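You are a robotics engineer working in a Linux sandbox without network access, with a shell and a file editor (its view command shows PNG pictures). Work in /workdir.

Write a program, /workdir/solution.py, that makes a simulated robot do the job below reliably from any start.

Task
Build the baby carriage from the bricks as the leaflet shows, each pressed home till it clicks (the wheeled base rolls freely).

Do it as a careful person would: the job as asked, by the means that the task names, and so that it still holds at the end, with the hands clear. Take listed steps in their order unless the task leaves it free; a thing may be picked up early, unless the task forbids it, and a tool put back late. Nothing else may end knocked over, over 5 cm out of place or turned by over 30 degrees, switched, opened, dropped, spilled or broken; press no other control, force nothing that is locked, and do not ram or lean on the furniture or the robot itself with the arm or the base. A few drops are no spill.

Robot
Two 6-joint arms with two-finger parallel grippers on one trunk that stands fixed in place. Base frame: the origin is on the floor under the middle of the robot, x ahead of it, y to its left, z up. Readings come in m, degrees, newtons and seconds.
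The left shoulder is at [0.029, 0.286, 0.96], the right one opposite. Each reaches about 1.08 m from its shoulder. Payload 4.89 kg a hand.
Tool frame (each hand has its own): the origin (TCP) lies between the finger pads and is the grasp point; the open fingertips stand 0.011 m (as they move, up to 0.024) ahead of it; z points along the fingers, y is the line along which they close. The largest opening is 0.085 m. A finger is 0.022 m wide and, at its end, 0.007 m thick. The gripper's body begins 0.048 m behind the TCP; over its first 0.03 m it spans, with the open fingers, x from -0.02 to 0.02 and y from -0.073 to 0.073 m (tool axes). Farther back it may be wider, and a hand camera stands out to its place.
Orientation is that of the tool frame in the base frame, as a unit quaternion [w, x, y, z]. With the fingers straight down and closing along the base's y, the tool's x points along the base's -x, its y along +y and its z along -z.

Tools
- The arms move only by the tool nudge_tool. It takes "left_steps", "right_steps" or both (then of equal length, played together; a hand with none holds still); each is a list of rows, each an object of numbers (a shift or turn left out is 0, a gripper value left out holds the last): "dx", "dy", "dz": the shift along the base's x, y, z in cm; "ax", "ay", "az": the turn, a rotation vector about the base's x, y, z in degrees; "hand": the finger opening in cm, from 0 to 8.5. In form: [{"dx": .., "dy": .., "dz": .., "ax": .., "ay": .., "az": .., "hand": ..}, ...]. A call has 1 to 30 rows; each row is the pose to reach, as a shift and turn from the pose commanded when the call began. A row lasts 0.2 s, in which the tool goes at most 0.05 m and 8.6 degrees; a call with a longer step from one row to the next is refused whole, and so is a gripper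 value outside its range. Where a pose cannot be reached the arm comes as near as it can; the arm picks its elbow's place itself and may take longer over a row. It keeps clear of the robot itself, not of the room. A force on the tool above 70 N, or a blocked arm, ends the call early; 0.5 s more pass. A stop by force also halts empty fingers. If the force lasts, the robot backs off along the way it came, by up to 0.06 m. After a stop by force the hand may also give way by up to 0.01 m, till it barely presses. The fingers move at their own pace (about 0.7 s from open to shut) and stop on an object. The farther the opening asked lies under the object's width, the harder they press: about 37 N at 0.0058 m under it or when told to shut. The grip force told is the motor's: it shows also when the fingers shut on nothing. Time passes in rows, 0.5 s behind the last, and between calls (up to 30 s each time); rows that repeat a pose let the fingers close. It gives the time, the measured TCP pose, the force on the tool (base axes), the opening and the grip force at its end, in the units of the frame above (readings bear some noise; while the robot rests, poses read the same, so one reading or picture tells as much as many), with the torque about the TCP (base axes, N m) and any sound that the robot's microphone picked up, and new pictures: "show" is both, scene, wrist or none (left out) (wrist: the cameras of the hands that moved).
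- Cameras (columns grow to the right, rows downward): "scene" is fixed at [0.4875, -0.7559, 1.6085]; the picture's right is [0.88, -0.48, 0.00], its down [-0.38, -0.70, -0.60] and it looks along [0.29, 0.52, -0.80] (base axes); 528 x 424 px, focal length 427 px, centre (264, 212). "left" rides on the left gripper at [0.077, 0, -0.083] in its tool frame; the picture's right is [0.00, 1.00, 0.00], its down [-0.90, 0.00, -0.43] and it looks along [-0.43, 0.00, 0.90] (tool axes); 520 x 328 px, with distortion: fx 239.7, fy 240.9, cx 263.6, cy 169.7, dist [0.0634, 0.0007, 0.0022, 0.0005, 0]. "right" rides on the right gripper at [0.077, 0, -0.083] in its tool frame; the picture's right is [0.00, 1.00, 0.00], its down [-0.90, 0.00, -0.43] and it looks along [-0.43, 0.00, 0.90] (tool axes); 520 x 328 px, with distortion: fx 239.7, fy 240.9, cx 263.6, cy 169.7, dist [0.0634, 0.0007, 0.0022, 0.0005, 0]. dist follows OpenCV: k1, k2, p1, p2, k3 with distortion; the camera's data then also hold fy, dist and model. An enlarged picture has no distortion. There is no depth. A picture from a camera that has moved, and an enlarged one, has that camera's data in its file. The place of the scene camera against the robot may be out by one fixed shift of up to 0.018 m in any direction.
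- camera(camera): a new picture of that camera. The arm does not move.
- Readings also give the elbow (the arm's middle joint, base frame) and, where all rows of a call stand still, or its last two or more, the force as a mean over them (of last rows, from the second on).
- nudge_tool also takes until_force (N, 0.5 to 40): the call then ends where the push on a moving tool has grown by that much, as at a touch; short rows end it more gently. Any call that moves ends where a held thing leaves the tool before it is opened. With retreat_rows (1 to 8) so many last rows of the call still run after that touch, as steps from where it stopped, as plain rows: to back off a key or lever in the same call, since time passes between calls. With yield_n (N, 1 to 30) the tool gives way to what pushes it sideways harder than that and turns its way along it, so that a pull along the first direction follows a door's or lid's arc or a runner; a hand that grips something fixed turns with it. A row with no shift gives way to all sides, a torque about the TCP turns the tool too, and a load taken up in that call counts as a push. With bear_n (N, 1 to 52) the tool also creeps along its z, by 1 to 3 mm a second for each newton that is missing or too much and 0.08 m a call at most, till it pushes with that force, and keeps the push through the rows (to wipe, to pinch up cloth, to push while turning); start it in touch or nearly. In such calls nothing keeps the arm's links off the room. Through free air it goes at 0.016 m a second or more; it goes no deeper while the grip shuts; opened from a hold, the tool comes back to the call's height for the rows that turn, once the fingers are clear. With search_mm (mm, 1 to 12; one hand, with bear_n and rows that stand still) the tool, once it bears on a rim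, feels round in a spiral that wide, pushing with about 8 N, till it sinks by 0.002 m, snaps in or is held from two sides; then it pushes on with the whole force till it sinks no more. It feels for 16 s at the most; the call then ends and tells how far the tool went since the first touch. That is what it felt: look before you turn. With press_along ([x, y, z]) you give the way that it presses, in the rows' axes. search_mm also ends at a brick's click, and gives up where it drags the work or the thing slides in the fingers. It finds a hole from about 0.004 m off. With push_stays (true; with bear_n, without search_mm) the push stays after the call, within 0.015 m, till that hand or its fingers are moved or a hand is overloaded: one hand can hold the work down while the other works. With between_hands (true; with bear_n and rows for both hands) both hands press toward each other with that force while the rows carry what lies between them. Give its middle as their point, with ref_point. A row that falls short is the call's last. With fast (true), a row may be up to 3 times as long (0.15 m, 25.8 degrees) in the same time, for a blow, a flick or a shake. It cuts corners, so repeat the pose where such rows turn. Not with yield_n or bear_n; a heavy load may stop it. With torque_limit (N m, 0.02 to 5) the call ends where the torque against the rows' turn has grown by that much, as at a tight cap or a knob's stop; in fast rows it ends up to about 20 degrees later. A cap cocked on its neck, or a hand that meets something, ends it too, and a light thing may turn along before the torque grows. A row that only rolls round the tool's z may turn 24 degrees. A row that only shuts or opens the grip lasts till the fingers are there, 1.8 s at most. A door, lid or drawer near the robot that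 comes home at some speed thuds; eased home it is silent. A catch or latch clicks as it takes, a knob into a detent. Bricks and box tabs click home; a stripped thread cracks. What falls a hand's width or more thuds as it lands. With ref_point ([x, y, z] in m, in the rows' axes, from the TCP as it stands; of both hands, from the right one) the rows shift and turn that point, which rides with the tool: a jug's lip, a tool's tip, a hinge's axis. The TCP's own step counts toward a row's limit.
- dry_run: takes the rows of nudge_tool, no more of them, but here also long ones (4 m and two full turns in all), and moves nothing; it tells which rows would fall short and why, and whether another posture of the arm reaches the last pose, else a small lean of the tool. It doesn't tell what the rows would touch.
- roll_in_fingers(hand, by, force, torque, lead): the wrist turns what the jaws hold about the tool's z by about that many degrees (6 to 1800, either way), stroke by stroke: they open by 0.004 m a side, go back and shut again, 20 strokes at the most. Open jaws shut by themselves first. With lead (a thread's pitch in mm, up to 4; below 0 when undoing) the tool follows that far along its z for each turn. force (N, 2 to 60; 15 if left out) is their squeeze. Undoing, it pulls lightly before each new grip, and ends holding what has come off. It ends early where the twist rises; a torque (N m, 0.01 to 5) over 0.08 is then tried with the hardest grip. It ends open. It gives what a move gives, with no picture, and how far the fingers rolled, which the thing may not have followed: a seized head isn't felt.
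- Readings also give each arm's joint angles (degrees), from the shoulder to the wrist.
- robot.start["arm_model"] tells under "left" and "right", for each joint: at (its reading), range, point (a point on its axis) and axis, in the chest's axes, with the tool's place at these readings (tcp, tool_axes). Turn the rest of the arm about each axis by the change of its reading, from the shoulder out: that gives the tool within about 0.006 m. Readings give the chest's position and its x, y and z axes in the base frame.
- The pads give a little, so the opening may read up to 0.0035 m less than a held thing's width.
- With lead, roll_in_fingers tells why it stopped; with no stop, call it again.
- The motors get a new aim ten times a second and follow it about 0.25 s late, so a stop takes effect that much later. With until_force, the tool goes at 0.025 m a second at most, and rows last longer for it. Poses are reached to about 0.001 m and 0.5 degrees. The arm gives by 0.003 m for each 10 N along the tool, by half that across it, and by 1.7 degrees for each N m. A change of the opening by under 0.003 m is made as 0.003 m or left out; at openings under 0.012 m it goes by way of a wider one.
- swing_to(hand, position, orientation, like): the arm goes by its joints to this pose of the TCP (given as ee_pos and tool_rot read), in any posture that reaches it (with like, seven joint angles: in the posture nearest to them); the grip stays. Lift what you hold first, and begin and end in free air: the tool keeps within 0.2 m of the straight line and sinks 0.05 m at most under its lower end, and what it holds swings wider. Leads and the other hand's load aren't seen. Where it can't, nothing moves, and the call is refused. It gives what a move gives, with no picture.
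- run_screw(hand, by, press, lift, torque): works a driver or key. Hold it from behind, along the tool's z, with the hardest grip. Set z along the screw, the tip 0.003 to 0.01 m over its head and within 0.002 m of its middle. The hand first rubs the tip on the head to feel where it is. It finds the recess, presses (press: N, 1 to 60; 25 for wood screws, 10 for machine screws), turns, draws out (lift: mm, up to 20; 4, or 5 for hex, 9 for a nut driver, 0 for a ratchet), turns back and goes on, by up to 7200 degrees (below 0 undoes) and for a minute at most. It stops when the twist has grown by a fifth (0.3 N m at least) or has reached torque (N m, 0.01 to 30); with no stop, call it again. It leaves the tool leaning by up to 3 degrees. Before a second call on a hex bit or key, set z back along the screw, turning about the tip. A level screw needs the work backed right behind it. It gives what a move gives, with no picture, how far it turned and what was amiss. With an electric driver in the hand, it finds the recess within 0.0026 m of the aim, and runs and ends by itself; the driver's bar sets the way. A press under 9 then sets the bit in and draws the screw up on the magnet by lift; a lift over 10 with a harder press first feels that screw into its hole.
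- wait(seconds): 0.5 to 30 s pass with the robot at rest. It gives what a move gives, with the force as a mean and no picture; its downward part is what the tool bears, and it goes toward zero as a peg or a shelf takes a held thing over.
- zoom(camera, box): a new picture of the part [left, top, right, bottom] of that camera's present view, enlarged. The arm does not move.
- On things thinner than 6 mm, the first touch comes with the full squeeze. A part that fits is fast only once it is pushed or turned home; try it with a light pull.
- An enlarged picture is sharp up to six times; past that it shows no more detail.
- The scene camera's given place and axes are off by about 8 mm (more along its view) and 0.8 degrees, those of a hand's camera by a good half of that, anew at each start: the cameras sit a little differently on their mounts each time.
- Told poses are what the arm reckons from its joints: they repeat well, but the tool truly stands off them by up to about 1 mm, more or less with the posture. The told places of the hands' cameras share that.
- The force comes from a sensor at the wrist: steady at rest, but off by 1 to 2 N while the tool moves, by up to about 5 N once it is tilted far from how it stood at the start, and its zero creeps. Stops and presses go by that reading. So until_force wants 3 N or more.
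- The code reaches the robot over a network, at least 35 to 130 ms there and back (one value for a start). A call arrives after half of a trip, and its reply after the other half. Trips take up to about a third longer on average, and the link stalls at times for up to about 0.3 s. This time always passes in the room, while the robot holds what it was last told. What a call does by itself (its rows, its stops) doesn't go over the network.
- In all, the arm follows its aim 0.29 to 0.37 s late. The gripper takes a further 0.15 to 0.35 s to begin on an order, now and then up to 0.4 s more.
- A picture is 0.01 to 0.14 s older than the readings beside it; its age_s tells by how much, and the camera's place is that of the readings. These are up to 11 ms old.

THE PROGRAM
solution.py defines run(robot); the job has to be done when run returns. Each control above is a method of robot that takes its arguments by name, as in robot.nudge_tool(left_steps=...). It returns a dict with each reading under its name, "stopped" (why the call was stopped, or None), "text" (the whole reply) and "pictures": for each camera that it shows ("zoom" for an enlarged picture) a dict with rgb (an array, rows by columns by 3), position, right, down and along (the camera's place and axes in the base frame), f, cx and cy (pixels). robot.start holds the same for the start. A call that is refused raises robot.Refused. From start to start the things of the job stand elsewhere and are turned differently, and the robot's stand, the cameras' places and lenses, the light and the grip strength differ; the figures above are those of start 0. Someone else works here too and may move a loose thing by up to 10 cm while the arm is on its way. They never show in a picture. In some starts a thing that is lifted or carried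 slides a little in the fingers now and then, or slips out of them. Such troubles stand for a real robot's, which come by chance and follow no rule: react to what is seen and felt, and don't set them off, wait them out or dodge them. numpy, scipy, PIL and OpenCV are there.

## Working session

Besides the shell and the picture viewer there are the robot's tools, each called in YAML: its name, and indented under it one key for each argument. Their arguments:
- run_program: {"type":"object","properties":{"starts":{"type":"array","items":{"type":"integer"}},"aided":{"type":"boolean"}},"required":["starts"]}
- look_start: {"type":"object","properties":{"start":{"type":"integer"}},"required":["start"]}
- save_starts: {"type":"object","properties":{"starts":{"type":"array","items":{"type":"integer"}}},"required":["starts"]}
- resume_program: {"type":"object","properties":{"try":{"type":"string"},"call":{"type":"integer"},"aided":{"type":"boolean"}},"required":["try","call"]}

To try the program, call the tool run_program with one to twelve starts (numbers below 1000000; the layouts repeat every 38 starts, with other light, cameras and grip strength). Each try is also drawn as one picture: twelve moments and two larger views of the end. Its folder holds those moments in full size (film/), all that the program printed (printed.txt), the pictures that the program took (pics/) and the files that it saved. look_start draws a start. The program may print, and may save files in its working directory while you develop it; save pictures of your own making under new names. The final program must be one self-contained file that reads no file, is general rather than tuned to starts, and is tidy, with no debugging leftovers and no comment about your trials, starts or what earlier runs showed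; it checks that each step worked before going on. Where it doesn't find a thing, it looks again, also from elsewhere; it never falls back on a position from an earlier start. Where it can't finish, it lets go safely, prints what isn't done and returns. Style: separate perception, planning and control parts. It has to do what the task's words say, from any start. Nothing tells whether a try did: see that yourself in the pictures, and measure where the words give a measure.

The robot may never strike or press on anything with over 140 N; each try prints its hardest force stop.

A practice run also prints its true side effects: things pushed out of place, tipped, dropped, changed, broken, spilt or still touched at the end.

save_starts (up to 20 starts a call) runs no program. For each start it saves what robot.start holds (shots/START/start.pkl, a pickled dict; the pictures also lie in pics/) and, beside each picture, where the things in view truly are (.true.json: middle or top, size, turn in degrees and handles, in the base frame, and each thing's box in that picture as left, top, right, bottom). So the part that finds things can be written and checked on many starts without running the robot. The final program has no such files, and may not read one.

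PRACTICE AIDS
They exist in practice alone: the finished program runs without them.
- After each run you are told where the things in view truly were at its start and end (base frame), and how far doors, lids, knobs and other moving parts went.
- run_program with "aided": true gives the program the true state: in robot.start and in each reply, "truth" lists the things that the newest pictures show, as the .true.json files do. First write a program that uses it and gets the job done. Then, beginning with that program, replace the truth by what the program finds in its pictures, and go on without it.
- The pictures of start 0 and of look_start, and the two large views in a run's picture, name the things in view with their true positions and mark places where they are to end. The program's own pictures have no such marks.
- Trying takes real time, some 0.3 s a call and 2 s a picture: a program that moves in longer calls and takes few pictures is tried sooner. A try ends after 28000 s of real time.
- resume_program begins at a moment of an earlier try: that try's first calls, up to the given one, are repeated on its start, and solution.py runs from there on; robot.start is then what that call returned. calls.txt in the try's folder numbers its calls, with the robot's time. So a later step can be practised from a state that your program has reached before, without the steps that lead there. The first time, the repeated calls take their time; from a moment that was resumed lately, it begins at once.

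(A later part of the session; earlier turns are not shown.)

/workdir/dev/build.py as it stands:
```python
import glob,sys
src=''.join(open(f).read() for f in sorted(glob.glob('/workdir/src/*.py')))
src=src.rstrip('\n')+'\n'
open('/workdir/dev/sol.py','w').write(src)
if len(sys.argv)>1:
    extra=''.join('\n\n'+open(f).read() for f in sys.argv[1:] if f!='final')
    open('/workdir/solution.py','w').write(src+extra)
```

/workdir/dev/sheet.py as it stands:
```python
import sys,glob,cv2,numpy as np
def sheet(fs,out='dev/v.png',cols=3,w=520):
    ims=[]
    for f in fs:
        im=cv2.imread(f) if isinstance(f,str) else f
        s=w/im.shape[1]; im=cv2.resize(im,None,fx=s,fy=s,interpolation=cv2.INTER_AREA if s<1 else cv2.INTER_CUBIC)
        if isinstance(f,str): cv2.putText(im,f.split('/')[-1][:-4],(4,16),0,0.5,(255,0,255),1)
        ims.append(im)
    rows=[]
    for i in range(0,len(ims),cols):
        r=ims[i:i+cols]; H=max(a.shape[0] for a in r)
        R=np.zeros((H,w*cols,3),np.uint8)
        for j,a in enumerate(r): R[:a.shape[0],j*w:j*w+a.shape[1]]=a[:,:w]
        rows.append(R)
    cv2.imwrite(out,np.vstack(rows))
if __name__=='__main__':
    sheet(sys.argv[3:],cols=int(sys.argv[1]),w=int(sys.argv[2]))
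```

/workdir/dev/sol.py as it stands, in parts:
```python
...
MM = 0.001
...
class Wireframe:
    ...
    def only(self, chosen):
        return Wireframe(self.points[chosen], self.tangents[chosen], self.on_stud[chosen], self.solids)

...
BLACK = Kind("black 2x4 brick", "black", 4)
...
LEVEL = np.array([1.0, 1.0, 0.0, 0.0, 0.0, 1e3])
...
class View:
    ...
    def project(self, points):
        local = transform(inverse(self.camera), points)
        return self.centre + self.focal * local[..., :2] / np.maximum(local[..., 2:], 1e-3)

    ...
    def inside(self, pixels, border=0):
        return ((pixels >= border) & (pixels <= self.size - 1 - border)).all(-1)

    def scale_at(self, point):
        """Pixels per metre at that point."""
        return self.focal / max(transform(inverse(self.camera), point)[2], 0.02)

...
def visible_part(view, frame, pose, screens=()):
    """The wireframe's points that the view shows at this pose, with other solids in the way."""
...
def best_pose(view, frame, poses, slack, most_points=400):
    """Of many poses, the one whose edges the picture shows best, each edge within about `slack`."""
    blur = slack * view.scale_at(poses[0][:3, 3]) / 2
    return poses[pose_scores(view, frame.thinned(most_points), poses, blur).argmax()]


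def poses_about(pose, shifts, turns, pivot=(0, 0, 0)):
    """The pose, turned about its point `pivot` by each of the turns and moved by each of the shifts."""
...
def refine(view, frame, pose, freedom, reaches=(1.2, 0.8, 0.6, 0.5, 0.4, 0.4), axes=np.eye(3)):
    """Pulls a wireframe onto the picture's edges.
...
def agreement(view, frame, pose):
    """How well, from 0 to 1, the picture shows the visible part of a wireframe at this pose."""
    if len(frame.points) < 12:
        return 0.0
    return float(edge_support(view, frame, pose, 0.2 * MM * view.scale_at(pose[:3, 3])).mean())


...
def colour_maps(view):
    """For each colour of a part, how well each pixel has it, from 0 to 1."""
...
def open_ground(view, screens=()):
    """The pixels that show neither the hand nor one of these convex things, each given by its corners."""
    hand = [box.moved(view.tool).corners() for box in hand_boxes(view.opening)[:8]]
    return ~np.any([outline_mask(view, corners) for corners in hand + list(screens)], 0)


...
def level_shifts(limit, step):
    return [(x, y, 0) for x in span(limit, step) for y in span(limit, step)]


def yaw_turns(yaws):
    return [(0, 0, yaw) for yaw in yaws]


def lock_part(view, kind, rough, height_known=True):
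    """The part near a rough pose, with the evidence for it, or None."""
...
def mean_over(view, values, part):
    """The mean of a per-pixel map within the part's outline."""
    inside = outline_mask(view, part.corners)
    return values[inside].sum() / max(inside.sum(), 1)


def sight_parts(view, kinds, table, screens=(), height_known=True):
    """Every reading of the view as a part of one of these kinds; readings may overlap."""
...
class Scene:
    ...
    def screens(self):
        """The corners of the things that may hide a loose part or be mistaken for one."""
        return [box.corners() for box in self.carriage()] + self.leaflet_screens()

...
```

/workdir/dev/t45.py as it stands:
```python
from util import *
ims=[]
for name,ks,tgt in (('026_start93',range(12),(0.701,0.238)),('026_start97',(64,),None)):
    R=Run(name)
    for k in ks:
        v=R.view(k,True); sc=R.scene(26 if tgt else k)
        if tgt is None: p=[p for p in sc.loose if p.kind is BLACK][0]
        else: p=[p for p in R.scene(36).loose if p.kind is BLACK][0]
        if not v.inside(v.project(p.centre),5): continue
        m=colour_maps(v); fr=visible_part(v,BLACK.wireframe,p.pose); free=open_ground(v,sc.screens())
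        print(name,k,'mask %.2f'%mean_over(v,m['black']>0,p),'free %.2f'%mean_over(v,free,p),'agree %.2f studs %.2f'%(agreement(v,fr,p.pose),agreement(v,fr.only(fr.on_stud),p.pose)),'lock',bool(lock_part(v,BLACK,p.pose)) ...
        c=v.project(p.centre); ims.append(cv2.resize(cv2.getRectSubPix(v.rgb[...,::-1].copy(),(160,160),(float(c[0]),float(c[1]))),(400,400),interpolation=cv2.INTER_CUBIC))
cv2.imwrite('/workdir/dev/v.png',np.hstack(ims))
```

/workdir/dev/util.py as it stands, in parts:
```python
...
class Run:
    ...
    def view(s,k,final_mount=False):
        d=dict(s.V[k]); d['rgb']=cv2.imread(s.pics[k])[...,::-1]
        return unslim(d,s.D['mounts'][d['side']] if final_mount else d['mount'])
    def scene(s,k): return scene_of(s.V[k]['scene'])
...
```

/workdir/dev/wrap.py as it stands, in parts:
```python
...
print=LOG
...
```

```bash
cd /workdir; cat src/f_plan.py
```

```text
# =============================================================================
# Planning: grips, places and routes
# =============================================================================

CLUTTER_HEIGHT = BRICK_HEIGHT + STUD_HEIGHT
LOOK_DISTANCE = 75 * MM
PLACING_MARGIN = 25 * MM
STEEP_TILTS = np.arange(-60, 61, 7.5)
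USUAL_TABLE_HEIGHT = 0.74  # only where the cameras begin to look; the table is then measured and felt
# The turn, tilt and distance of each look at the brick that a camera is checked on.
CALIBRATION_VIEWS = ((-110, 0, 0.18), (-60, 0, 0.30), (-20, 25, 0.18), (0, -12, 0.19),
                     (20, 20, 0.32), (60, 0, 0.26), (110, 0, 0.18))


class Scene:
    """What is known of the table and the things on it."""

    def __init__(self):
        self.table = USUAL_TABLE_HEIGHT
        self.leaflet = None
        self.base = None
        self.built = []
        self.loose = []  # the parts that stand upright on the table
        self.strays = []  # the parts that are known to lie otherwise
        self.ground = None

    def still_to_build(self):
        return [slot for slot in LEAFLET_STEPS if slot not in self.built]

    def missing(self):
        """The kinds of which the table should hold more than have been found; the base comes before all."""
        wanted, found = [slot.kind for slot in self.still_to_build()], [part.kind for part in self.loose]
        short = [kind for kind in dict.fromkeys(wanted) if found.count(kind) < wanted.count(kind)]
        return [BASE] if self.base is None else short

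    def set_table(self, height):
        self.table = height
        for pose in [part.pose for part in self.loose + self.members()[:1]]:
            pose[2, 3] = height

    def mark_ground(self):
        """Takes the stretch that the parts lie on as safe table to work on."""
        corners = [box.corners() for part in self.loose + self.members() for box in part.boxes]
        self.ground = ConvexHull(np.vstack(corners)[:, :2]).equations

    def note(self, part):
        """Notes a part that stands upright on the table."""
        pose = level_pose(*part.pose[:2, 3], self.table, yaw_of(part.pose))
        if part.kind is BASE:
            self.base = pose
        else:
            self.loose.append(Part(part.kind, pose))

    def note_base(self, pose):
        """Notes where the base has been seen, if it has."""
        if pose is not None:
            self.note(Part(BASE, pose))

    def forget(self, part):
        self.loose = [other for other in self.loose if other is not part]
        self.strays = [other for other in self.strays if other is not part]
        if part.kind is BASE:
            self.base = None

    def leaflet_boxes(self):
        return [] if self.leaflet is None else [LEAFLET_BOX.moved(self.leaflet)]

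    def leaflet_screens(self):
        return [] if self.leaflet is None else [transform(self.leaflet, LEAFLET_CORNERS)]

    def members(self):
        """The base and the parts on it."""
        if self.base is None:
            return []
        return [Part(BASE, self.base)] + [Part(slot.kind, self.base @ slot.pose) for slot in self.built]

    def carriage(self):
        return [box for part in self.members() for box in part.boxes]

    def carriage_solids(self):
        return () if self.base is None else carriage_wireframe(tuple(self.built)).moved(self.base).solids

    def clutter(self, *without):
        """The boxes of everything but the carriage and these parts."""
        parts = [part for part in self.loose + self.strays if part not in without]
        return [box for part in parts for box in part.boxes] + self.leaflet_boxes()

    def obstacles(self, without=None):
        """The boxes of everything but one part."""
        return self.clutter(without) + ([] if without and without.kind is BASE else self.carriage())

    def screens(self):
        """The corners of the things that may hide a loose part or be mistaken for one."""
        return [box.corners() for box in self.carriage()] + self.leaflet_screens()

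    def beyond_ground(self, points):
        """How far these points go beyond the stretch of table that the parts were found on."""
        return float((points[:, :2] @ self.ground[:, :2].T + self.ground[:, 2]).max())

    def on_table(self, points):
        return self.beyond_ground(points) < 0


@dataclass(frozen=True)
class Grip:
    """A way to take a part: `hold` is the tool's pose in the part's frame."""
    side: str
    part: Part
    hold: np.ndarray
    width: float
    opening: float

    @property
    def tool(self):
        return self.part.pose @ self.hold

    def above(self, distance):
        """The tool pose from which the open fingers come down over the part."""
        across = self.tool[:3, 1]
        return shifted(self.tool, distance * unit((0, 0, 1) - across[2] * across))


def hold_of(kind, turn=0, offset=0.0, tilt=0, roll=0):
    """The tool's pose on an upright part, and the width between the pads."""
    width = kind.width if turn % 180 == 0 else kind.length
    lean, side_lean = np.sin(np.radians((tilt, abs(roll))))
    tips = heading(turn) * (offset + 12 * MM * lean)
    tips[2] = kind.tip_height + 11 * MM * lean + (width / 2 + 8 * MM) * side_lean
    return backed_off(tool_pose(tips, turn, tilt, roll), fingertip(width)), width


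@functools.cache
def placing_hold(slot):
    """The hold to press a part home: fingers beside the carriage, camera over its middle."""
    if slot.yaw:
        return hold_of(slot.kind)[0]
    return hold_of(slot.kind, 0 if slot.column > 5 else 180, -slot.inward)[0]


def placing_poses(base, slot):
    turns = (0, 180) if slot.yaw else (0,)
    return [base @ slot.pose @ level_pose(0, 0, 0, turn) @ placing_hold(slot) for turn in turns]


def approach_pose(side, base, slot):
    """A tool pose above and short of the slot, from which the camera sees the slot bare."""
    tools = [tool for tool in placing_poses(base, slot) if reaches(side, tool, 0)] or placing_poses(base, slot)
    tool = shifted(min(tools, key=lambda tool: abs(wrist_turn(side, tool))), (0, 0, CLUTTER_HEIGHT + 10 * MM))
    poses = [shifted(tool, -short * tool[:3, 0]) for short in (36 * MM, 18 * MM)]
    return next((pose for pose in poses if reaches(side, pose)), tool)


def lined_up(kind, pose, goal):
    """Whether a part at this pose would sink onto the studs under the goal."""
    apart = transform(pose, kind.studs - (0, 0, kind.height)) - transform(goal, kind.studs - (0, 0, kind.height))
    return np.linalg.norm(apart[:, :2], axis=1).max() < 0.5 * MM and np.abs(apart[:, 2]).max() < 1 * MM


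def pressing_force(slot):
    return min(max(22.0, 10.0 + 3.4 * studs_under(slot)), 34.0)


def thumb_pose(side, base, slot):
    """The pose in which the shut fingers touch the studs of the part in this slot."""
    top = transform(base @ slot.pose, slot.kind.studs.mean(0)) + (0, 0, STUD_HEIGHT + fingertip(0))
    top += np.sign(5 - slot.column) * slot.inward * base[:3, 0]
    tools = [tool_pose(top, yaw_of(base) + turn) for turn in (0, 180)]
    return min(tools, key=lambda tool: abs(wrist_turn(side, tool)))


def holds_well(slot, held, opening):
    """Whether a part that sits like this in the fingers can still be pressed into its slot."""
    tool = inverse(held.pose)
    tips = lowest([pad.moved(tool) for pad in hand_boxes(opening)[:2]])
    floor = -3.5 * MM if slot.bricks_below else STUD_HEIGHT - 0.5 * MM
    return floor < tips < slot.kind.height - 2 * MM and lean_of(tool) > 170


def can_place(side, base, slot, margin):
    return any(reaches(side, backed_off(tool, 30 * MM), margin) for tool in placing_poses(base, slot))


def can_build(side, base, margin):
    outermost = (LEAFLET_STEPS[0], LEAFLET_STEPS[-4], *LEAFLET_STEPS[-3:])
    return all(can_place(side, base, slot, margin) for slot in outermost)


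def near(boxes, point, distance):
    return [box for box in boxes
            if np.linalg.norm((box.pose[:3, 3] - point)[:2]) < distance + np.linalg.norm(box.half)]


def fitted_grip(side, part, hold, width, obstacles, room=1.5 * MM):
    """The grip with the widest opening that has room among the obstacles, or None."""
    tool = part.pose @ hold
    if not all(reaches(side, pose, 4 * MM + 2.5 * room) for pose in (tool, shifted(tool, (0, 0, 40 * MM)))):
        return None
    for play in (7 * MM, 4 * MM, 2 * MM):
        opening = min(width + 2 * play, FULL_OPENING)
        boxes = arm_boxes(side, tool, opening)
        if (clearance(boxes[:4], near(obstacles, tool[:3, 3], 0.08)) > room + play / 3
                and clearance(boxes[4:], obstacles) > room + 5 * MM):
            return Grip(side, part, hold, width, opening)
    return None


def placing_grips(side, part, slot, obstacles, room=1.5 * MM):
    """The grips with which this arm could take the part and put it straight into the slot."""
    holds = [level_pose(0, 0, 0, turn) @ placing_hold(slot) for turn in range(0, 360, part.kind.symmetry)]
    grips = [fitted_grip(side, part, hold, part.kind.width, obstacles, room) for hold in holds]
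    return [grip for grip in grips if grip]


def moving_grips(part, obstacles):
    """Grips that serve to carry the part elsewhere, the plainest first."""
    kind = part.kind
    turns = (0, 180) if kind.length > 70 * MM or kind.form == "slope" else (0, 90, 180, 270)
    slide = 30 * MM if kind is BASE else max(kind.length / 2 - 20 * MM, 0)
    offsets = sorted({0, -slide / 2, -slide, slide / 2}, key=abs)
    rolls = (0, -3, 3) if kind.height < BRICK_HEIGHT else (0, -6, 6)
    for roll, tilt, offset in itertools.product(rolls, (0, 12, 22, 32, 40), offsets):
        grips = [fitted_grip(side, part, *hold_of(kind, turn, offset, tilt, roll), obstacles)
                 for side in SIDES for turn in turns if offset == 0 or turn % 180 == 0]
        yield from sorted(filter(None, grips), key=grip_cost)


def grip_cost(grip):
    """Low for a roomy, narrow grip well within the arm's reach and the wrist's turn."""
    return (grip.width / 0.1 - (grip.opening - grip.width) / 0.02 - min(spare_reach(grip.side, grip.tool), 0.1) / 0.1
            + abs(wrist_turn(grip.side, grip.tool)) / 300)


def plan_move(part, goals, scene):
    """A grip and the first of the goal poses to which it can bring the part, or None."""
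    obstacles = scene.obstacles(without=part)
    for grip in itertools.islice(moving_grips(part, obstacles), 12):
        for goal in goals:
            if fitted_grip(grip.side, Part(part.kind, goal), grip.hold, grip.width, obstacles):
                return grip, goal
    return None


def inspection_pose(grip, scene):
    """A tool pose over the part, as near to the grip as may be, from which the camera has it in plain sight."""
    part, obstacles = grip.part, scene.obstacles(without=grip.part)
    yaw, tilt, _ = tool_angles(grip.tool)
    poses = [backed_off(grip.tool, LOOK_DISTANCE + 35 * MM * (part.kind is BASE))]
    poses += [viewing_pose(part.centre, yaw + turn, lean, distance) for distance in (0.19, 0.27)
              for lean in (0, tilt, 25) for turn in (0, 45, -45, 90, -90, 135, -135, 180)]
    solids = [box.planes() for box in obstacles if box.corners()[:, 2].max() > scene.table + 2 * CLUTTER_HEIGHT]
    poses = (pose for pose in poses if reaches(grip.side, pose, 8 * MM)
             and clearance(arm_boxes(grip.side, pose, FULL_OPENING), obstacles) > 10 * MM)
    return next((pose for pose in poses
                 if hidden(part.corners, transform(pose, CAMERA_PLACE), solids).mean() < 0.1), None)


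def overshadowed(scene, slot):
    """The loose parts that will be hard to get at once this slot is filled."""
    obstacles = [box.grown(6 * MM) for box in carriage_boxes(scene.base, scene.built + [slot])]
    return [part for part in scene.loose if flat_distance(part.pose, scene.base) < 0.2
            and part.kind in [later.kind for later in scene.still_to_build() if later is not slot]
            and not any(lean_of(grip.tool) > 167 for grip in itertools.islice(moving_grips(part, obstacles), 1))]


def slots_before(kind):
    """The slots that are filled before the last part of this kind is wanted."""
    return LEAFLET_STEPS[:max(index for index, slot in enumerate(LEAFLET_STEPS) if slot.kind is kind)]


def free_spots(part, scene, site, most=40):
    """Poses on the table, nearest first, from which the part can go straight onto a carriage at the site."""
    slot = LEAFLET_STEPS[len(slots_before(part.kind))]
    sides = [side for side in SIDES if can_build(side, site, PLACING_MARGIN)] or list(SIDES)
    obstacles = scene.obstacles(without=part) + carriage_boxes(site, slots_before(part.kind))
    places = itertools.product(np.arange(0.6, 0.95, 0.02), span(0.7, 0.02))
    spots = []
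    for x, y in sorted(places, key=lambda place: np.linalg.norm(place - part.centre[:2])):
        close = near(obstacles, np.array([x, y, 0]), 0.1)
        if not any(reaches(side, tool_pose((x, y, scene.table)), 40 * MM) for side in sides):
            continue
        for turn in (0, 30, -30, 60, -60, 90, -90, 135, -135, 180):
            spot = Part(part.kind, level_pose(x, y, scene.table, yaw_of(part.pose) + turn))
            if (scene.on_table(spot.corners) and clearance(spot.boxes, close) > 22 * MM
                    and any(placing_grips(side, spot, slot, obstacles, 8 * MM) for side in sides)):
                spots.append(spot.pose)
        if len(spots) >= most:
            break
    return spots


def off_the_table(side, tool, width, table):
    """Whether the fingers, shut on this width or open, and the rest of the arm keep off the table."""
    return all(lowest(boxes[:4]) > table + 0.9 * MM and lowest(boxes[4:]) > table + 9 * MM
               for boxes in (arm_boxes(side, tool, opening) for opening in (width, min(width + 14 * MM, FULL_OPENING))))


def lean_left(part):
    """How far a part that is let go like this is from upright: it falls onto its underside or is best on its side."""
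    lean, foot = lean_of(part.pose), part.corners[part.corners[:, 2].argmin()]
    falls_upright = lean < 40 or lean < 80 and (part.centre - foot)[:2] @ part.pose[:2, 2] < -2 * MM
    return lean if falls_upright else 85 + abs(lean - 90)


def attitudes(kind, hold, width):
    """The poses in which a part in this hold may be set down at the origin, the most upright first."""
    poses = []
    for pose in [np.eye(4)] + [tool_pose((0, 0, 0), 0, tilt) @ inverse(hold) for tilt in STEEP_TILTS]:
        hand = [box.moved(pose @ hold) for box in hand_boxes(width)]
        foot = lowest(Part(kind, pose).boxes)
        floor = min(foot, lowest(hand[:4]) - 1 * MM)
        if foot - floor < 6 * MM and lowest(hand[4:]) > floor + 9 * MM and (pose @ hold)[2, 2] < -0.4:
            poses.append(shifted(pose, -np.r_[transform(pose, kind.middle)[:2], floor]))
    return sorted(poses, key=lambda pose: lean_left(Part(kind, pose)))


def resting_places(grip, origin, scene):
    """Poses on the table at which the hand can set down what it holds: its origin, then others near by."""
    part, obstacles = grip.part, scene.obstacles()

    def fits(pose, room):
        spot = Part(part.kind, pose)
        return (reaches(grip.side, pose @ grip.hold)
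                and clearance(spot.boxes, near(obstacles, spot.centre, 0.15)) > room
                and off_the_table(grip.side, pose @ grip.hold, grip.width, scene.table - 0.3 * MM)
                and fitted_grip(grip.side, spot, grip.hold, grip.width, obstacles, room / 3))

    if stands(origin, scene.table) and fits(origin, 8 * MM):
        yield origin
    places = itertools.product(np.arange(0.6, 0.95, 0.04), span(0.7, 0.04))
    places = sorted(places, key=lambda place: np.linalg.norm(place - part.centre[:2]))
    for rest, room in itertools.product(attitudes(part.kind, grip.hold, grip.width), (30 * MM, 10 * MM)):
        yaw = tool_angles(grip.tool)[0] - tool_angles(rest @ grip.hold)[0]
        for x, y in places:
            poses = [level_pose(x, y, scene.table, yaw + turn) @ rest for turn in sorted(range(-150, 181, 30), key=abs)]
            yield from itertools.islice(
                (pose for pose in poses if scene.on_table(transform(pose, part.kind.corners)) and fits(pose, room)), 1)


def stands(pose, table):
    """Whether a part at this pose stands upright on the table."""
    return lean_of(pose) < 3 and abs(pose[2, 3] - table) < 2 * MM


def pinches(part):
    """Tool poses, each with its width, whose fingertips meet across a part that may lie any way up."""
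    kind, (lengthwise, crosswise, upward) = part.kind, part.pose[:3, :3].T
    if kind.form == "round" and abs(upward[2]) < 0.95:
        crosswise = unit(np.cross(upward, (0, 0, 1)))
    slide = np.clip(kind.length / 2 - PITCH, 0, 30 * MM)
    spans = [(lengthwise, kind.length, 0)]
    for offset in sorted({0, slide, -slide}):
        spans += [(crosswise, kind.width, offset), (upward, kind.height + STUD_HEIGHT, offset)]
    for (axis, width, offset), way, tilt in itertools.product(spans, (1, -1), STEEP_TILTS[::2]):
        if abs(axis[2]) < 0.6 and width < 70 * MM:
            x, y, z = way * axis
            tool = tool_pose(part.boxes[0].pose[:3, 3] + offset * lengthwise,
                             np.degrees(np.arctan2(-x, y)), 0, np.degrees(np.arcsin(z))) @ make_pose(turn=(0, -tilt, 0))
            yield backed_off(tool, fingertip(width) - 5 * MM), width


def bearing_area(grip):
    """How much of the pads' faces bears on the part from both sides."""
    x, z = (axis.ravel() for axis in np.meshgrid(span(10 * MM, 1 * MM), fingertip(grip.width) - np.arange(1, 35) * MM))
    inside = [np.any([(transform(grip.hold, np.c_[x, np.full_like(x, y), z]) @ planes[:, :3].T < planes[:, 3]).all(1)
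                      for planes in grip.part.kind.wireframe.solids], 0)
              for y in np.array([-1, 1]) * (grip.width / 2 - 1 * MM)]
    return np.all(inside, 0).sum() * MM ** 2


def righting_grips(part, obstacles, table):
    """Grips on a part that may lie any way up."""
    for (tool, width), side in itertools.product(pinches(part), SIDES):
        if not reaches(side, tool, 0):
            continue
        centred = Grip(side, part, inverse(part.pose) @ tool, width, width)
        tools = [centred.above(lift) for lift in np.arange(0, 15, 2) * MM]
        grips = (fitted_grip(side, part, inverse(part.pose) @ tool, width, obstacles)
                 for tool in tools if off_the_table(side, tool, width, table + 0.8 * MM))
        grip = next(filter(None, grips), None)
        if (grip and bearing_area(grip) > 55 * MM ** 2
                and clearance([box.moved(grip.tool) for box in hand_boxes(width)[4:]], part.boxes) > 3 * MM):
            yield grip


def righting_cost(grip):
    """Low for a firm and easy grip with which the part can be set down nearly upright."""
    kind = grip.part.kind
    lean = min((lean_left(Part(kind, pose)) for pose in attitudes(kind, grip.hold, grip.width)), default=180)
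    tilt = 180 - lean_of(grip.tool)
    return max(lean, 10) + 0.2 * tilt + 5 * grip_cost(grip) - min(bearing_area(grip) / MM ** 2, 250) / 25


def easy_to_take(part, obstacles, table):
    obstacles = [box.grown(5 * MM) for box in obstacles]
    grips = moving_grips(part, obstacles) if stands(part.pose, table) else righting_grips(part, obstacles, table)
    return any(lean_of(grip.tool) > 155 and spare_reach(grip.side, grip.tool) > 25 * MM for grip in grips)


def fingertip_poses(part):
    """Each arm's tool poses in which its shut fingers touch the top of the part, the most upright first."""
    top = part.corners[part.corners[:, 2] > part.corners[:, 2].max() - 1.5 * MM].mean(0)
    for tilt, turn, side in itertools.product((0, 15, 30, 40), (0, 30, -30, 60, -60, 90, -90), SIDES):
        tool = tool_pose(top, arm_plane(side, top)[0] + turn, tilt)
        yield side, backed_off(shifted(tool, -11 * MM * np.sign(tilt) * tool[:3, 0]), fingertip(0))


def plan_drag(part, scene):
    """An arm, its pose with the shut fingers on the part, and a shift that makes the part easy to take, or None."""
    obstacles = scene.obstacles(without=part)
    room = min(clearance(part.boxes, obstacles) - 1 * MM, 3 * MM)
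    touches = [(side, tool) for side, tool in fingertip_poses(part)
               if reaches(side, shifted(tool, (0, 0, 30 * MM)), 8 * MM)]
    for distance, way in itertools.product((0.03, 0.06, 0.09, 0.13), range(0, 360, 20)):
        path = [share * distance * heading(way) for share in np.linspace(0.1, 1, 10)]
        places = [Part(part.kind, shifted(part.pose, shift)) for shift in path]
        if not (scene.beyond_ground(places[-1].centre[None]) <= max(scene.beyond_ground(part.centre[None]), 0)
                and all(clearance(place.boxes, near(obstacles, place.centre, 0.1)) > room for place in places)
                and easy_to_take(places[-1], obstacles, scene.table)):
            continue
        for side, tool in touches:
            if all(reaches(side, pose, 8 * MM) and clearance(arm_boxes(side, pose, 0), obstacles) > 4 * MM
                   for pose in [tool] + [shifted(tool, shift) for shift in path]):
                return side, tool, path[-1]
    return None


def carriage_grips(scene):
    """Grips on the carriage, those nearest to its middle first."""
    members = scene.members()
    for member in sorted(members, key=lambda member: flat_distance(member.pose, scene.base)):
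        rest = [box for other in members if other is not member for box in other.boxes]
        yield from itertools.islice(moving_grips(member, scene.clutter() + rest), 3)


def plan_shift(scene, serves):
    """A grip on the carriage and the nearest pose that `serves` and that it can be slid to, or None."""
    grips, clutter = list(itertools.islice(carriage_grips(scene), 9)), scene.clutter()
    room = min(clearance(scene.carriage(), clutter) - 0.5 * MM, 6 * MM)

    def free(pose):
        return clearance(carriage_boxes(pose, scene.built), near(clutter, pose[:3, 3], 0.12)) > room

    for distance, turn, way in itertools.product((0.03, 0.06, 0.09, 0.12), (0, 25, -25), range(0, 360, 30)):
        path = [level_pose(*scene.base[:3, 3] + share * distance * heading(yaw_of(scene.base) + way),
                           yaw_of(scene.base) + share * turn) for share in np.linspace(0.1, 1, 10)]
        goal = path[-1]
        if (scene.on_table(transform(goal, WHEELS))
                and any(can_build(side, goal, PLACING_MARGIN + 5 * MM) for side in SIDES)
                and all(map(free, path)) and serves(goal)):
            for grip in grips:
                member = Part(grip.part.kind, goal @ inverse(scene.base) @ grip.part.pose)
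                if fitted_grip(grip.side, member, grip.hold, grip.width, clutter):
                    return grip, goal
    return None


def overview_pose(side, point):
    """A tool pose with a wide view of the table about this point."""
    yaw = arm_plane(side, point)[0]
    poses = [viewing_pose(point, yaw, tilt, 0.3) for tilt in (0, 10, 20, 30, 40)]
    return next((pose for pose in poses if reaches(side, pose)), poses[-1])


def poses_round(side, point, scene):
    """Tool poses from which the camera sees a point from different sides."""
    poses, solids = [], [box.planes() for box in scene.leaflet_boxes()]
    for turn in (0, 70, -70, 135, -135, 30, -30):
        yaw = arm_plane(side, point)[0] + turn
        choices = (viewing_pose(point, yaw, tilt, distance)
                   for tilt in (12, 0, 25, -12, 40) for distance in (0.21, 0.26, 0.32))
        poses += itertools.islice((pose for pose in choices if reaches(side, pose)
                                   and not hidden(point[None], transform(pose, CAMERA_PLACE), solids)[0]
                                   and clearance(arm_boxes(side, pose, FULL_OPENING), scene.obstacles()) > 25 * MM), 1)
    return sorted(poses[:5], key=lambda pose: wrist_turn(side, pose))


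def in_the_way(site, scene):
    """The loose parts that lie too near a base at this site."""
    boxes = carriage_boxes(site, ())
    return [part for part in scene.loose
            if flat_distance(part.pose, site) < 0.17 and clearance(part.boxes, boxes) < 14 * MM]


def site_cost(site, scene, takers):
    """About how many extra moves it takes to build at this site.  `takers` holds each part's arms."""
    sides = {side for side in SIDES if can_build(side, site, PLACING_MARGIN + 15 * MM)}
    if not sides:
        return np.inf
    blocking = in_the_way(site, scene) if site is not scene.base else []
    local = np.abs(transform(inverse(site), [part.centre for part in scene.loose]))
    overshadowed = (local[:, 0] < 0.11) & (local[:, 1] < 0.075)
    moves = sum(1.0 if part in blocking or not takers[part] & sides else 0.5 * shaded
                for part, shaded in zip(scene.loose, overshadowed))
    return moves + (2 - len(sides)) + (site is not scene.base) * (1 + 2 * flat_distance(site, scene.base))


def good_sites(scene):
    """Poses for the base to be built on, the best first; its present pose is among them if it will do."""
    takers = {part: {side for side in SIDES if reaches(side, tool_pose(part.centre))} for part in scene.loose}
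    sites = [level_pose(x, y, scene.table, yaw) for x in np.arange(0.64, 0.86, 0.02) for y in span(0.24, 0.02)
             for yaw in range(30, 151, 15)]
    sites = [site for site in sites if scene.on_table(transform(site, WHEELS))] + [scene.base]
    costs = [site_cost(site, scene, takers) for site in sites]
    for index in np.argsort(costs)[:np.isfinite(costs).sum()]:
        if sites[index] is scene.base or clearance(carriage_boxes(sites[index], ()), scene.leaflet_boxes()) > 0.06:
            yield sites[index]


def calibration_poses(side, mark):
    """Tool poses that show one part from many sides and distances."""
    yaw = arm_plane(side, mark.centre)[0]
    poses = [viewing_pose(mark.centre, yaw + turn, tilt, distance) for turn, tilt, distance in CALIBRATION_VIEWS]
    return [pose for pose in poses if reaches(side, pose)]


def touch_spot(side, scene):
    """A bare place on the table for this arm to feel, as a tool pose at the table's height."""
    obstacles = scene.obstacles()
    places = [np.array([x, SIDES[side] * y, scene.table]) for x in np.arange(0.66, 0.86, 0.02)
              for y in np.arange(-0.04, 0.4, 0.02)]
    tools = [tool for tool in map(tool_pose, places) if scene.on_table(tool[None, :3, 3]) and reaches(side, tool, 0.05)]
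    return max(tools, default=None, key=lambda tool: clearance(
        arm_boxes(side, backed_off(tool, fingertip(0)), 20 * MM)[:6], obstacles))


def route(side, start, goal, opening, load, scene):
    """Waypoints that take the tool up, across and down to the goal, clear of everything, or None.

    `load` is the list of boxes, in the tool frame, of what the hand holds.
    """
    obstacles = scene.obstacles()
    depth = max(pose[2, 3] - lowest([box.moved(pose) for box in hand_boxes(opening) + load])
                for pose in [start] + between(side, start, goal, 2.0, 20.0))
    floor = scene.table + CLUTTER_HEIGHT + 12 * MM + depth

    def clear(first, second):
        return all(spare_reach(side, tool) > 4 * MM
                   and clearance(arm_boxes(side, tool, opening) + [box.moved(tool) for box in load],
                                 near(obstacles, tool[:3, 3], 0.45)) > 8 * MM
                   for tool in between(side, first, second, 20 * MM, 10.0))

    for rise, pull in sorted(itertools.product(np.arange(0, 0.25, 0.03), (0, 0.06, 0.12)), key=sum):
        ends = [shifted(pose, (0, 0, max(floor + rise - pose[2, 3], 0))) for pose in (start, goal)]
        inward = [shifted(straightened(pose), -pull * heading(arm_plane(side, pose[:3, 3])[0])) for pose in ends]
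        waypoints = [ends[0], *inward, ends[1]]
        if all(clear(first, second) for first, second in zip(waypoints, waypoints[1:])):
            return waypoints + [goal]
    return None
```

```bash
cd /workdir; python3 dev/build.py; cat runs/026_start97/log.txt | grep -v ' OK ' | head -30; sed -i 's/(64,),None/(63,64),None/; s/p=\[p for p in sc.loose if p.kind is BLACK\]\[0\]/p=[p for p in R.scene(30).loose if p.kind is BLACK][0]/' dev/t45.py; cd dev; python3 t45.py
```

```text
 113.7 #57 v25 moving the light blue 2x2 brick
 143.0 #73 v28 moving the wheeled base
 454.9 #257 v63 trouble: the light blue 2x2 brick slipped out of the fingers
 456.9 #259 v64 looking for: black 2x4 brick
 473.5 #269 v69    stray black 2x4 brick 5 at [ 569.84 -241.91  750.  ] fit [ 529.86 -341.97  811.78] lean 98 low 38.5 score -0.01
 501.5 #280 v74    stray black 2x4 brick 5 at [ 570.56 -351.62  750.  ] fit [ 506.6  -450.83  804.23] lean 70 low 28.4 score 0.00
 529.2 #291 v79    stray black 2x4 brick 5 at [ 570.53 -425.62  750.  ] fit [ 506.82 -479.53  825.66] lean 6 low 72.6 score -0.07
 740.6 #410 v111 moving the green 2x2 slope
 824.1 #459 v119 trouble: the red 2x2 brick slipped out of the fingers
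 918.7 #515 v130 trouble: the black 2x4 brick slipped out of the fingers
 956.8 #536 v135 built 17 cpu 148 mem 325
026_start93 0 mask 0.71 free 1.00 agree 0.46 studs 0.20 lock False 0
026_start93 1 mask 0.72 free 1.00 agree 0.48 studs 0.22 lock False 0
026_start93 2 mask 0.14 free 1.00 agree 0.65 studs 0.55 lock True 0
026_start93 3 mask 0.18 free 1.00 agree 0.70 studs 0.58 lock True 0Traceback (most recent call last):
  File "/workdir/dev/t45.py", line 7, in <module>
    if tgt is None: p=[p for p in R.scene(30).loose if p.kind is BLACK][0]
                      ~~~~~~~~~~~~~~~~~~~~~~~~~~~~~~~~~~~~~~~~~~~~~~~~~^^^
IndexError: list index out of range
```

```bash
cd /workdir/dev; cat > t46.py <<'EOF'
from util import *
R=Run('026_start97')
last=None
for k in range(len(R.V)):
    s=R.V[k]['scene']; b=[p[:2,3].round(3) for n,p in s['loose'] if 'black' in n]
    key=str(b)
    if key!=last: print(k,R.V[k]['call'],b,len(s['loose']))
    last=key
EOF
python3 t46.py; grep -n "" /workdir/runs/026_start97/log.txt | sed -n 1,30p | cut -c1-140
```

```text
0 2 [] 0
26 59 [array([0.853, 0.183])] 17
30 83 [] 16
92 313 [array([0.854, 0.184])] 9
131 517 [] 0
132 519 [array([0.703, 0.109])] 1
133 527 [] 0
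1: 113.7 #57 v25 moving the light blue 2x2 brick
2: 143.0 #73 v28 moving the wheeled base
3: 200.7 #104 v33   press l orange round brick 23.6 OK [-0.03  0.07  4.86 -0.23 -0.06  0.16] low [ 0.13  0.96 -0.85] stop True
4: 233.7 #124 v37   press r red 2x2 brick 23.6 OK [-0.46 -0.15  5.32 -0.42  0.37 -0.06] low [-0.14  1.26  0.01] stop True
5: 264.6 #144 v41   press l red 2x2 brick 23.6 OK [ 0.31  0.07  4.98 -0.21 -0.11  0.16] low [ 0.07  0.11 -0.71] stop True
6: 301.0 #166 v45   press r white 2x6 plate 34.0 OK [-0.03  0.25  5.75 -0.25  0.13  0.05] low [  0.96  -0.71 -14.84] stop False
7: 333.5 #185 v49   press r blue 2x4 brick 30.4 OK [ 0.06 -0.39  4.89 -0.14 -0.03  0.1 ] low [-1.89  0.12 -1.52] stop True
8: 368.3 #204 v53   press l blue 2x4 brick 30.4 OK [ 0.03  0.18  5.77  0.11 -0.54  0.11] low [ 0.22 -0.37 -1.11] stop True
9: 402.9 #224 v57   press r yellow 2x4 brick 34.0 OK [ 0.09 -0.17  5.03 -0.21 -0.27  0.14] low [ 1.97 -0.13 -2.36] stop True
10: 438.7 #246 v61   press r light blue 2x2 brick 23.6 OK [-0.11  0.13  5.07 -0.37 -0.16 -0.04] low [-1.41  0.07 -0.34] stop True
11: 454.9 #257 v63 trouble: the light blue 2x2 brick slipped out of the fingers
12: 456.9 #259 v64 looking for: black 2x4 brick
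13: 473.5 #269 v69    stray black 2x4 brick 5 at [ 569.84 -241.91  750.  ] fit [ 529.86 -341.97  811.78] lean 98 low 38.5 score -0.01
14: 501.5 #280 v74    stray black 2x4 brick 5 at [ 570.56 -351.62  750.  ] fit [ 506.6  -450.83  804.23] lean 70 low 28.4 score 0.00
15: 529.2 #291 v79    stray black 2x4 brick 5 at [ 570.53 -425.62  750.  ] fit [ 506.82 -479.53  825.66] lean 6 low 72.6 score -0.07
16: 597.1 #326 v94   press r light blue 2x2 brick 23.6 OK [-0.02  0.39  5.57  0.15 -0.06 -0.16] low [-0.1  -1.2  -0.99] stop True
17: 637.9 #347 v98   press l pink 2x2 plate 23.6 OK [-0.09  0.38  5.61  0.01 -0.65  0.2 ] low [-0.6   0.19 -2.3 ] stop True
18: 670.5 #367 v102   press r red 2x2 brick 23.6 OK [0.22 0.08 5.4  0.   0.43 0.21] low [-0.18  1.27 -1.01] stop True
19: 709.0 #389 v106   press l green 2x4 brick 34.0 OK [-0.08 -0.28  4.98  0.07  0.01 -0.33] low [-1.01  0.03 -3.29] stop True
20: 738.1 #407 v110   press l green 2x3 brick 23.6 OK [-0.12 -0.27  4.72  0.04 -0.43 -0.2 ] low [ 0.44 -0.11  0.02] stop True
21: 740.6 #410 v111 moving the green 2x2 slope
22: 806.1 #447 v117   press r green 2x2 slope 23.6 OK [-0.2  -0.08  5.69 -0.31  0.27 -0.23] low [ 1.83 -0.2  -0.47] stop True
23: 824.1 #459 v119 trouble: the red 2x2 brick slipped out of the fingers
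24: 851.2 #476 v123   press r red 2x2 brick 22.0 OK [0.01 0.08 5.15 0.16 0.26 0.23] low [ 0.32  0.5  -1.36] stop True
25: 898.0 #503 v128   press l green 2x3 slope 30.4 OK [-0.11 -0.3   5.13  0.09 -0.04 -0.16] low [ 0.77 -0.66 -0.85] stop True
26: 918.7 #515 v130 trouble: the black 2x4 brick slipped out of the fingers
27: 949.0 #532 v134   press l black 2x4 brick 23.6 OK [ 0.37  0.02  5.43  0.15 -0.08 -0.12] low [-0.29 -0.8  -0.36] stop True
28: 956.8 #536 v135 built 17 cpu 148 mem 325
```

```bash
cd /workdir/dev; cat > t45.py <<'EOF'
from util import *
ims=[]
for name,ks,src in (('026_start93',range(12),36),('026_start97',range(26,30),26)):
    R=Run(name)
    for k in ks:
        v=R.view(k,True); sc=R.scene(max(k,26))
        p=[p for p in R.scene(src).loose if p.kind is BLACK][0]
        if not v.inside(v.project(p.centre),5): continue
        m=colour_maps(v); fr=visible_part(v,BLACK.wireframe,p.pose); free=open_ground(v,sc.screens())
        print(name,k,'mask %.2f'%mean_over(v,m['black']>0,p),'free %.2f'%mean_over(v,free,p),'agree %.2f studs %.2f'%(agreement(v,fr,p.pose),agreement(v,fr.only(fr.on_stud),p.pose)),'lock',bool(lock_part(v,BLACK,p.pose)),len(sight_parts(v,[BLACK],sc.table,sc.screens())))
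        c=v.project(p.centre); ims.append(cv2.resize(cv2.getRectSubPix(v.rgb[...,::-1].copy(),(160,160),(float(c[0]),float(c[1]))),(300,300),interpolation=cv2.INTER_CUBIC))
cv2.imwrite('/workdir/dev/v.png',np.hstack(ims))
EOF
python3 t45.py
```

```text
026_start93 0 mask 0.71 free 1.00 agree 0.46 studs 0.20 lock False 0
026_start93 1 mask 0.72 free 1.00 agree 0.48 studs 0.22 lock False 0
026_start93 2 mask 0.14 free 1.00 agree 0.65 studs 0.55 lock True 0
026_start93 3 mask 0.18 free 1.00 agree 0.70 studs 0.58 lock True 0
026_start97 29 mask 0.75 free 1.00 agree 0.44 studs 0.32 lock False 0
```

View /workdir/dev/v.png

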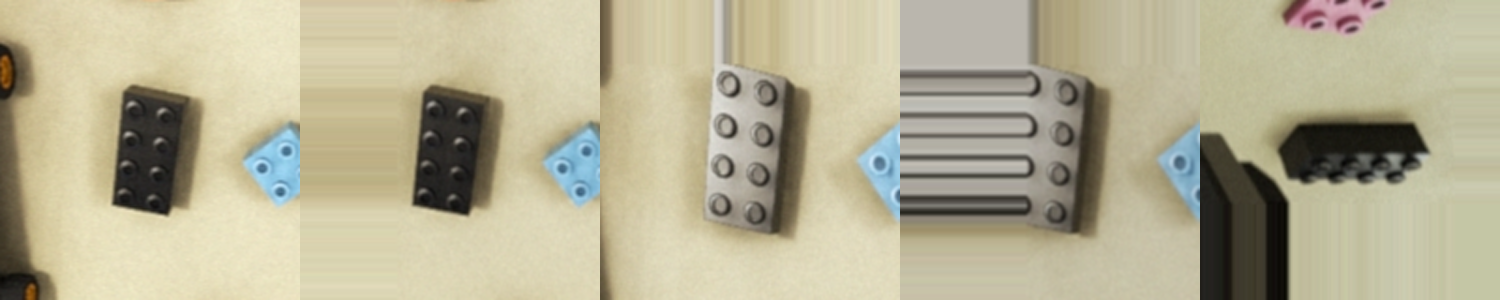

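```bash
cd /workdir/dev; cat > t47.py <<'EOF'
from util import *
import os
from multiprocessing import Pool
def work(d):
    name=os.path.basename(d); out=[]
    try: R=Run(name)
    except Exception as e: return []
    if len(R.V)<60 or R.V[0]['scene']['built']: return []
    for k in range(len(R.V)):
        try:
            sc=R.scene(max(k,26))
            ps=[p for p in sc.loose if p.kind is BLACK]
            if not ps: continue
            p=ps[0]
            d=dict(R.V[k]); 
            v=R.view(k,True)
            if not v.inside(v.project(p.corners),2).all(): continue
            free=open_ground(v,sc.screens())
            if mean_over(v,free,p)<0.9: continue
            fr=visible_part(v,BLACK.wireframe,p.pose)
            pose=best_pose(v,fr,poses_about(p.pose,level_shifts(3*MM,1*MM),yaw_turns((-2,0,2))),1*MM,300)
            pose=refine(v,fr,pose,LEVEL)
            m=colour_maps(v)
            row=[mean_over(v,m['black']>0,p),agreement(v,fr,pose),agreement(v,fr.only(fr.on_stud),pose)]
            v.smooth=cv2.GaussianBlur((np.sqrt(v.rgb.astype(np.float32)+10)*24),(0,0),0.8); v.fields={}
            row+=[agreement(v,fr,pose),agreement(v,fr.only(fr.on_stud),pose),v.scale_at(p.centre)/1000]
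            out.append((name,k,row))
        except Exception as e: print(name,k,e)
    return out
if __name__=='__main__':
    ds=sorted(glob.glob('/workdir/runs/02[2-6]*'))
    with Pool(4) as P: res=sum(P.map(work,ds),[])
    pickle.dump(res,open('t47.pkl','wb'))
    A=np.array([r[2] for r in res]); print(len(A)); print(np.percentile(A,[1,3,10,25,50],axis=0))
    for r in sorted(res,key=lambda r:r[2][2])[:30]: print(r[0],r[1],np.round(r[2],2))
EOF
nproc; time python3 t47.py
```

```text
2
337
[[0.    0.045 0.016 0.043 0.015 0.879]
 [0.014 0.062 0.062 0.066 0.067 0.883]
 [0.582 0.396 0.286 0.403 0.342 0.925]
 [0.745 0.641 0.499 0.682 0.536 0.963]
 [0.824 0.695 0.555 0.729 0.602 1.035]]
024_start82 48 [ 0.03  0.05  0.    0.05 -0.    1.57]
024_start82 43 [0.   0.17 0.01 0.18 0.01 1.28]
024_start82 45 [0.   0.05 0.01 0.05 0.01 1.82]
024_start81 73 [0.   0.01 0.01 0.01 0.01 1.44]
026_start89 99 [0.02 0.05 0.02 0.04 0.02 1.02]
024_start82 44 [0.01 0.05 0.03 0.05 0.03 1.7 ]
024_start82 68 [0.   0.05 0.04 0.05 0.03 1.11]
026_start89 87 [0.01 0.08 0.04 0.07 0.03 1.06]
026_start91 104 [0.   0.06 0.04 0.07 0.05 1.  ]
024_start82 66 [0.   0.04 0.06 0.04 0.06 0.95]
026_start91 85 [0.05 0.13 0.06 0.14 0.07 1.12]
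024_start82 46 [0.02 0.08 0.07 0.08 0.07 1.86]
024_start82 52 [0.04 0.05 0.08 0.05 0.08 1.66]
024_start82 49 [0.   0.04 0.09 0.04 0.08 1.29]
024_start82 42 [0.36 0.29 0.1  0.3  0.1  1.76]
024_start82 53 [0.08 0.06 0.1  0.06 0.1  1.3 ]
024_start82 47 [0.01 0.12 0.11 0.13 0.11 1.67]
026_start91 91 [0.04 0.14 0.12 0.14 0.1  1.03]
026_start91 70 [0.41 0.19 0.12 0.18 0.11 1.24]
024_start82 38 [0.36 0.11 0.13 0.12 0.13 1.52]
024_start82 50 [0.01 0.07 0.14 0.07 0.13 1.65]
026_start92 3 [0.79 0.46 0.18 0.49 0.22 1.05]
024_start82 41 [0.76 0.2  0.19 0.21 0.21 1.64]
026_start92 2 [0.8  0.49 0.21 0.51 0.25 1.05]
024_start81 71 [0.49 0.25 0.22 0.26 0.22 1.39]
024_start82 39 [0.08 0.15 0.25 0.15 0.26 1.35]
024_start81 49 [0.27 0.11 0.27 0.12 0.27 1.38]
025_start82 9 [0.78 0.49 0.27 0.54 0.33 0.88]
024_start81 46 [0.72 0.18 0.27 0.18 0.27 1.71]
024_start82 351 [0.77 0.5  0.27 0.55 0.33 0.88]
real	0m47.532s
user	1m16.339s
sys	0m3.012s
```

```bash
cd /workdir/dev; python3 - <<'EOF'
import pickle,numpy as np
np.set_printoptions(precision=2,suppress=True,linewidth=200)
res=pickle.load(open('t47.pkl','rb'))
for r in sorted([r for r in res if r[2][0]>0.5 and not r[0].startswith('024')],key=lambda r:min(r[2][2]/0.36,r[2][1]/0.5))[:22]: print(r[0],r[1],np.round(r[2],2))
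print()
for r in sorted([r for r in res if r[2][5]>1.5 and not r[0].startswith('024')],key=lambda r:min(r[2][2]/0.36,r[2][1]/0.5))[:10]: print(r[0],r[1],np.round(r[2],2))
EOF
```

```text
026_start92 3 [0.79 0.46 0.18 0.49 0.22 1.05]
026_start92 2 [0.8  0.49 0.21 0.51 0.25 1.05]
025_start82 9 [0.78 0.49 0.27 0.54 0.33 0.88]
026_start89 2 [0.89 0.56 0.29 0.61 0.37 0.99]
025_start82 61 [0.78 0.51 0.3  0.56 0.37 0.88]
026_start97 29 [0.75 0.42 0.31 0.43 0.33 0.96]
026_start93 119 [0.81 0.49 0.31 0.53 0.36 1.11]
026_start91 109 [0.9  0.54 0.35 0.58 0.41 0.96]
022_start42 98 [0.89 0.56 0.38 0.62 0.46 0.93]
022_start42 99 [0.91 0.56 0.39 0.61 0.45 0.93]
022_start50 28 [0.85 0.54 0.42 0.62 0.53 1.07]
022_start50 58 [0.9  0.54 0.42 0.63 0.53 1.08]
026_start93 90 [0.69 0.57 0.47 0.6  0.51 1.27]
026_start93 102 [0.83 0.58 0.47 0.62 0.52 1.3 ]
026_start94 2 [0.8  0.63 0.43 0.66 0.48 1.  ]
022_start42 2 [0.87 0.6  0.43 0.66 0.53 0.93]
026_start89 69 [0.89 0.62 0.44 0.67 0.5  1.31]
022_start72 2 [0.77 0.62 0.45 0.64 0.47 1.11]
022_start50 2 [0.87 0.62 0.48 0.68 0.57 1.06]
026_start91 97 [0.9  0.62 0.48 0.66 0.54 1.08]
026_start93 77 [0.64 0.63 0.57 0.66 0.6  1.49]
022_start71 2 [0.76 0.64 0.46 0.68 0.51 1.01]

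022_start71 127 [0.89 0.75 0.64 0.78 0.68 2.57]
026_start93 122 [0.87 0.76 0.65 0.8  0.71 2.36]
022_start42 191 [0.89 0.76 0.64 0.81 0.71 2.52]
026_start87 106 [0.83 0.76 0.65 0.78 0.68 2.54]
022_start38 148 [0.91 0.77 0.67 0.79 0.69 2.61]
022_start50 153 [0.91 0.78 0.66 0.83 0.74 2.45]
026_start89 102 [0.96 0.78 0.67 0.82 0.73 2.34]
026_start95 21 [0.88 0.79 0.73 0.82 0.76 1.83]
026_start98 101 [0.89 0.8  0.69 0.81 0.7  2.52]
026_start92 103 [0.88 0.8  0.71 0.84 0.77 2.46]
```

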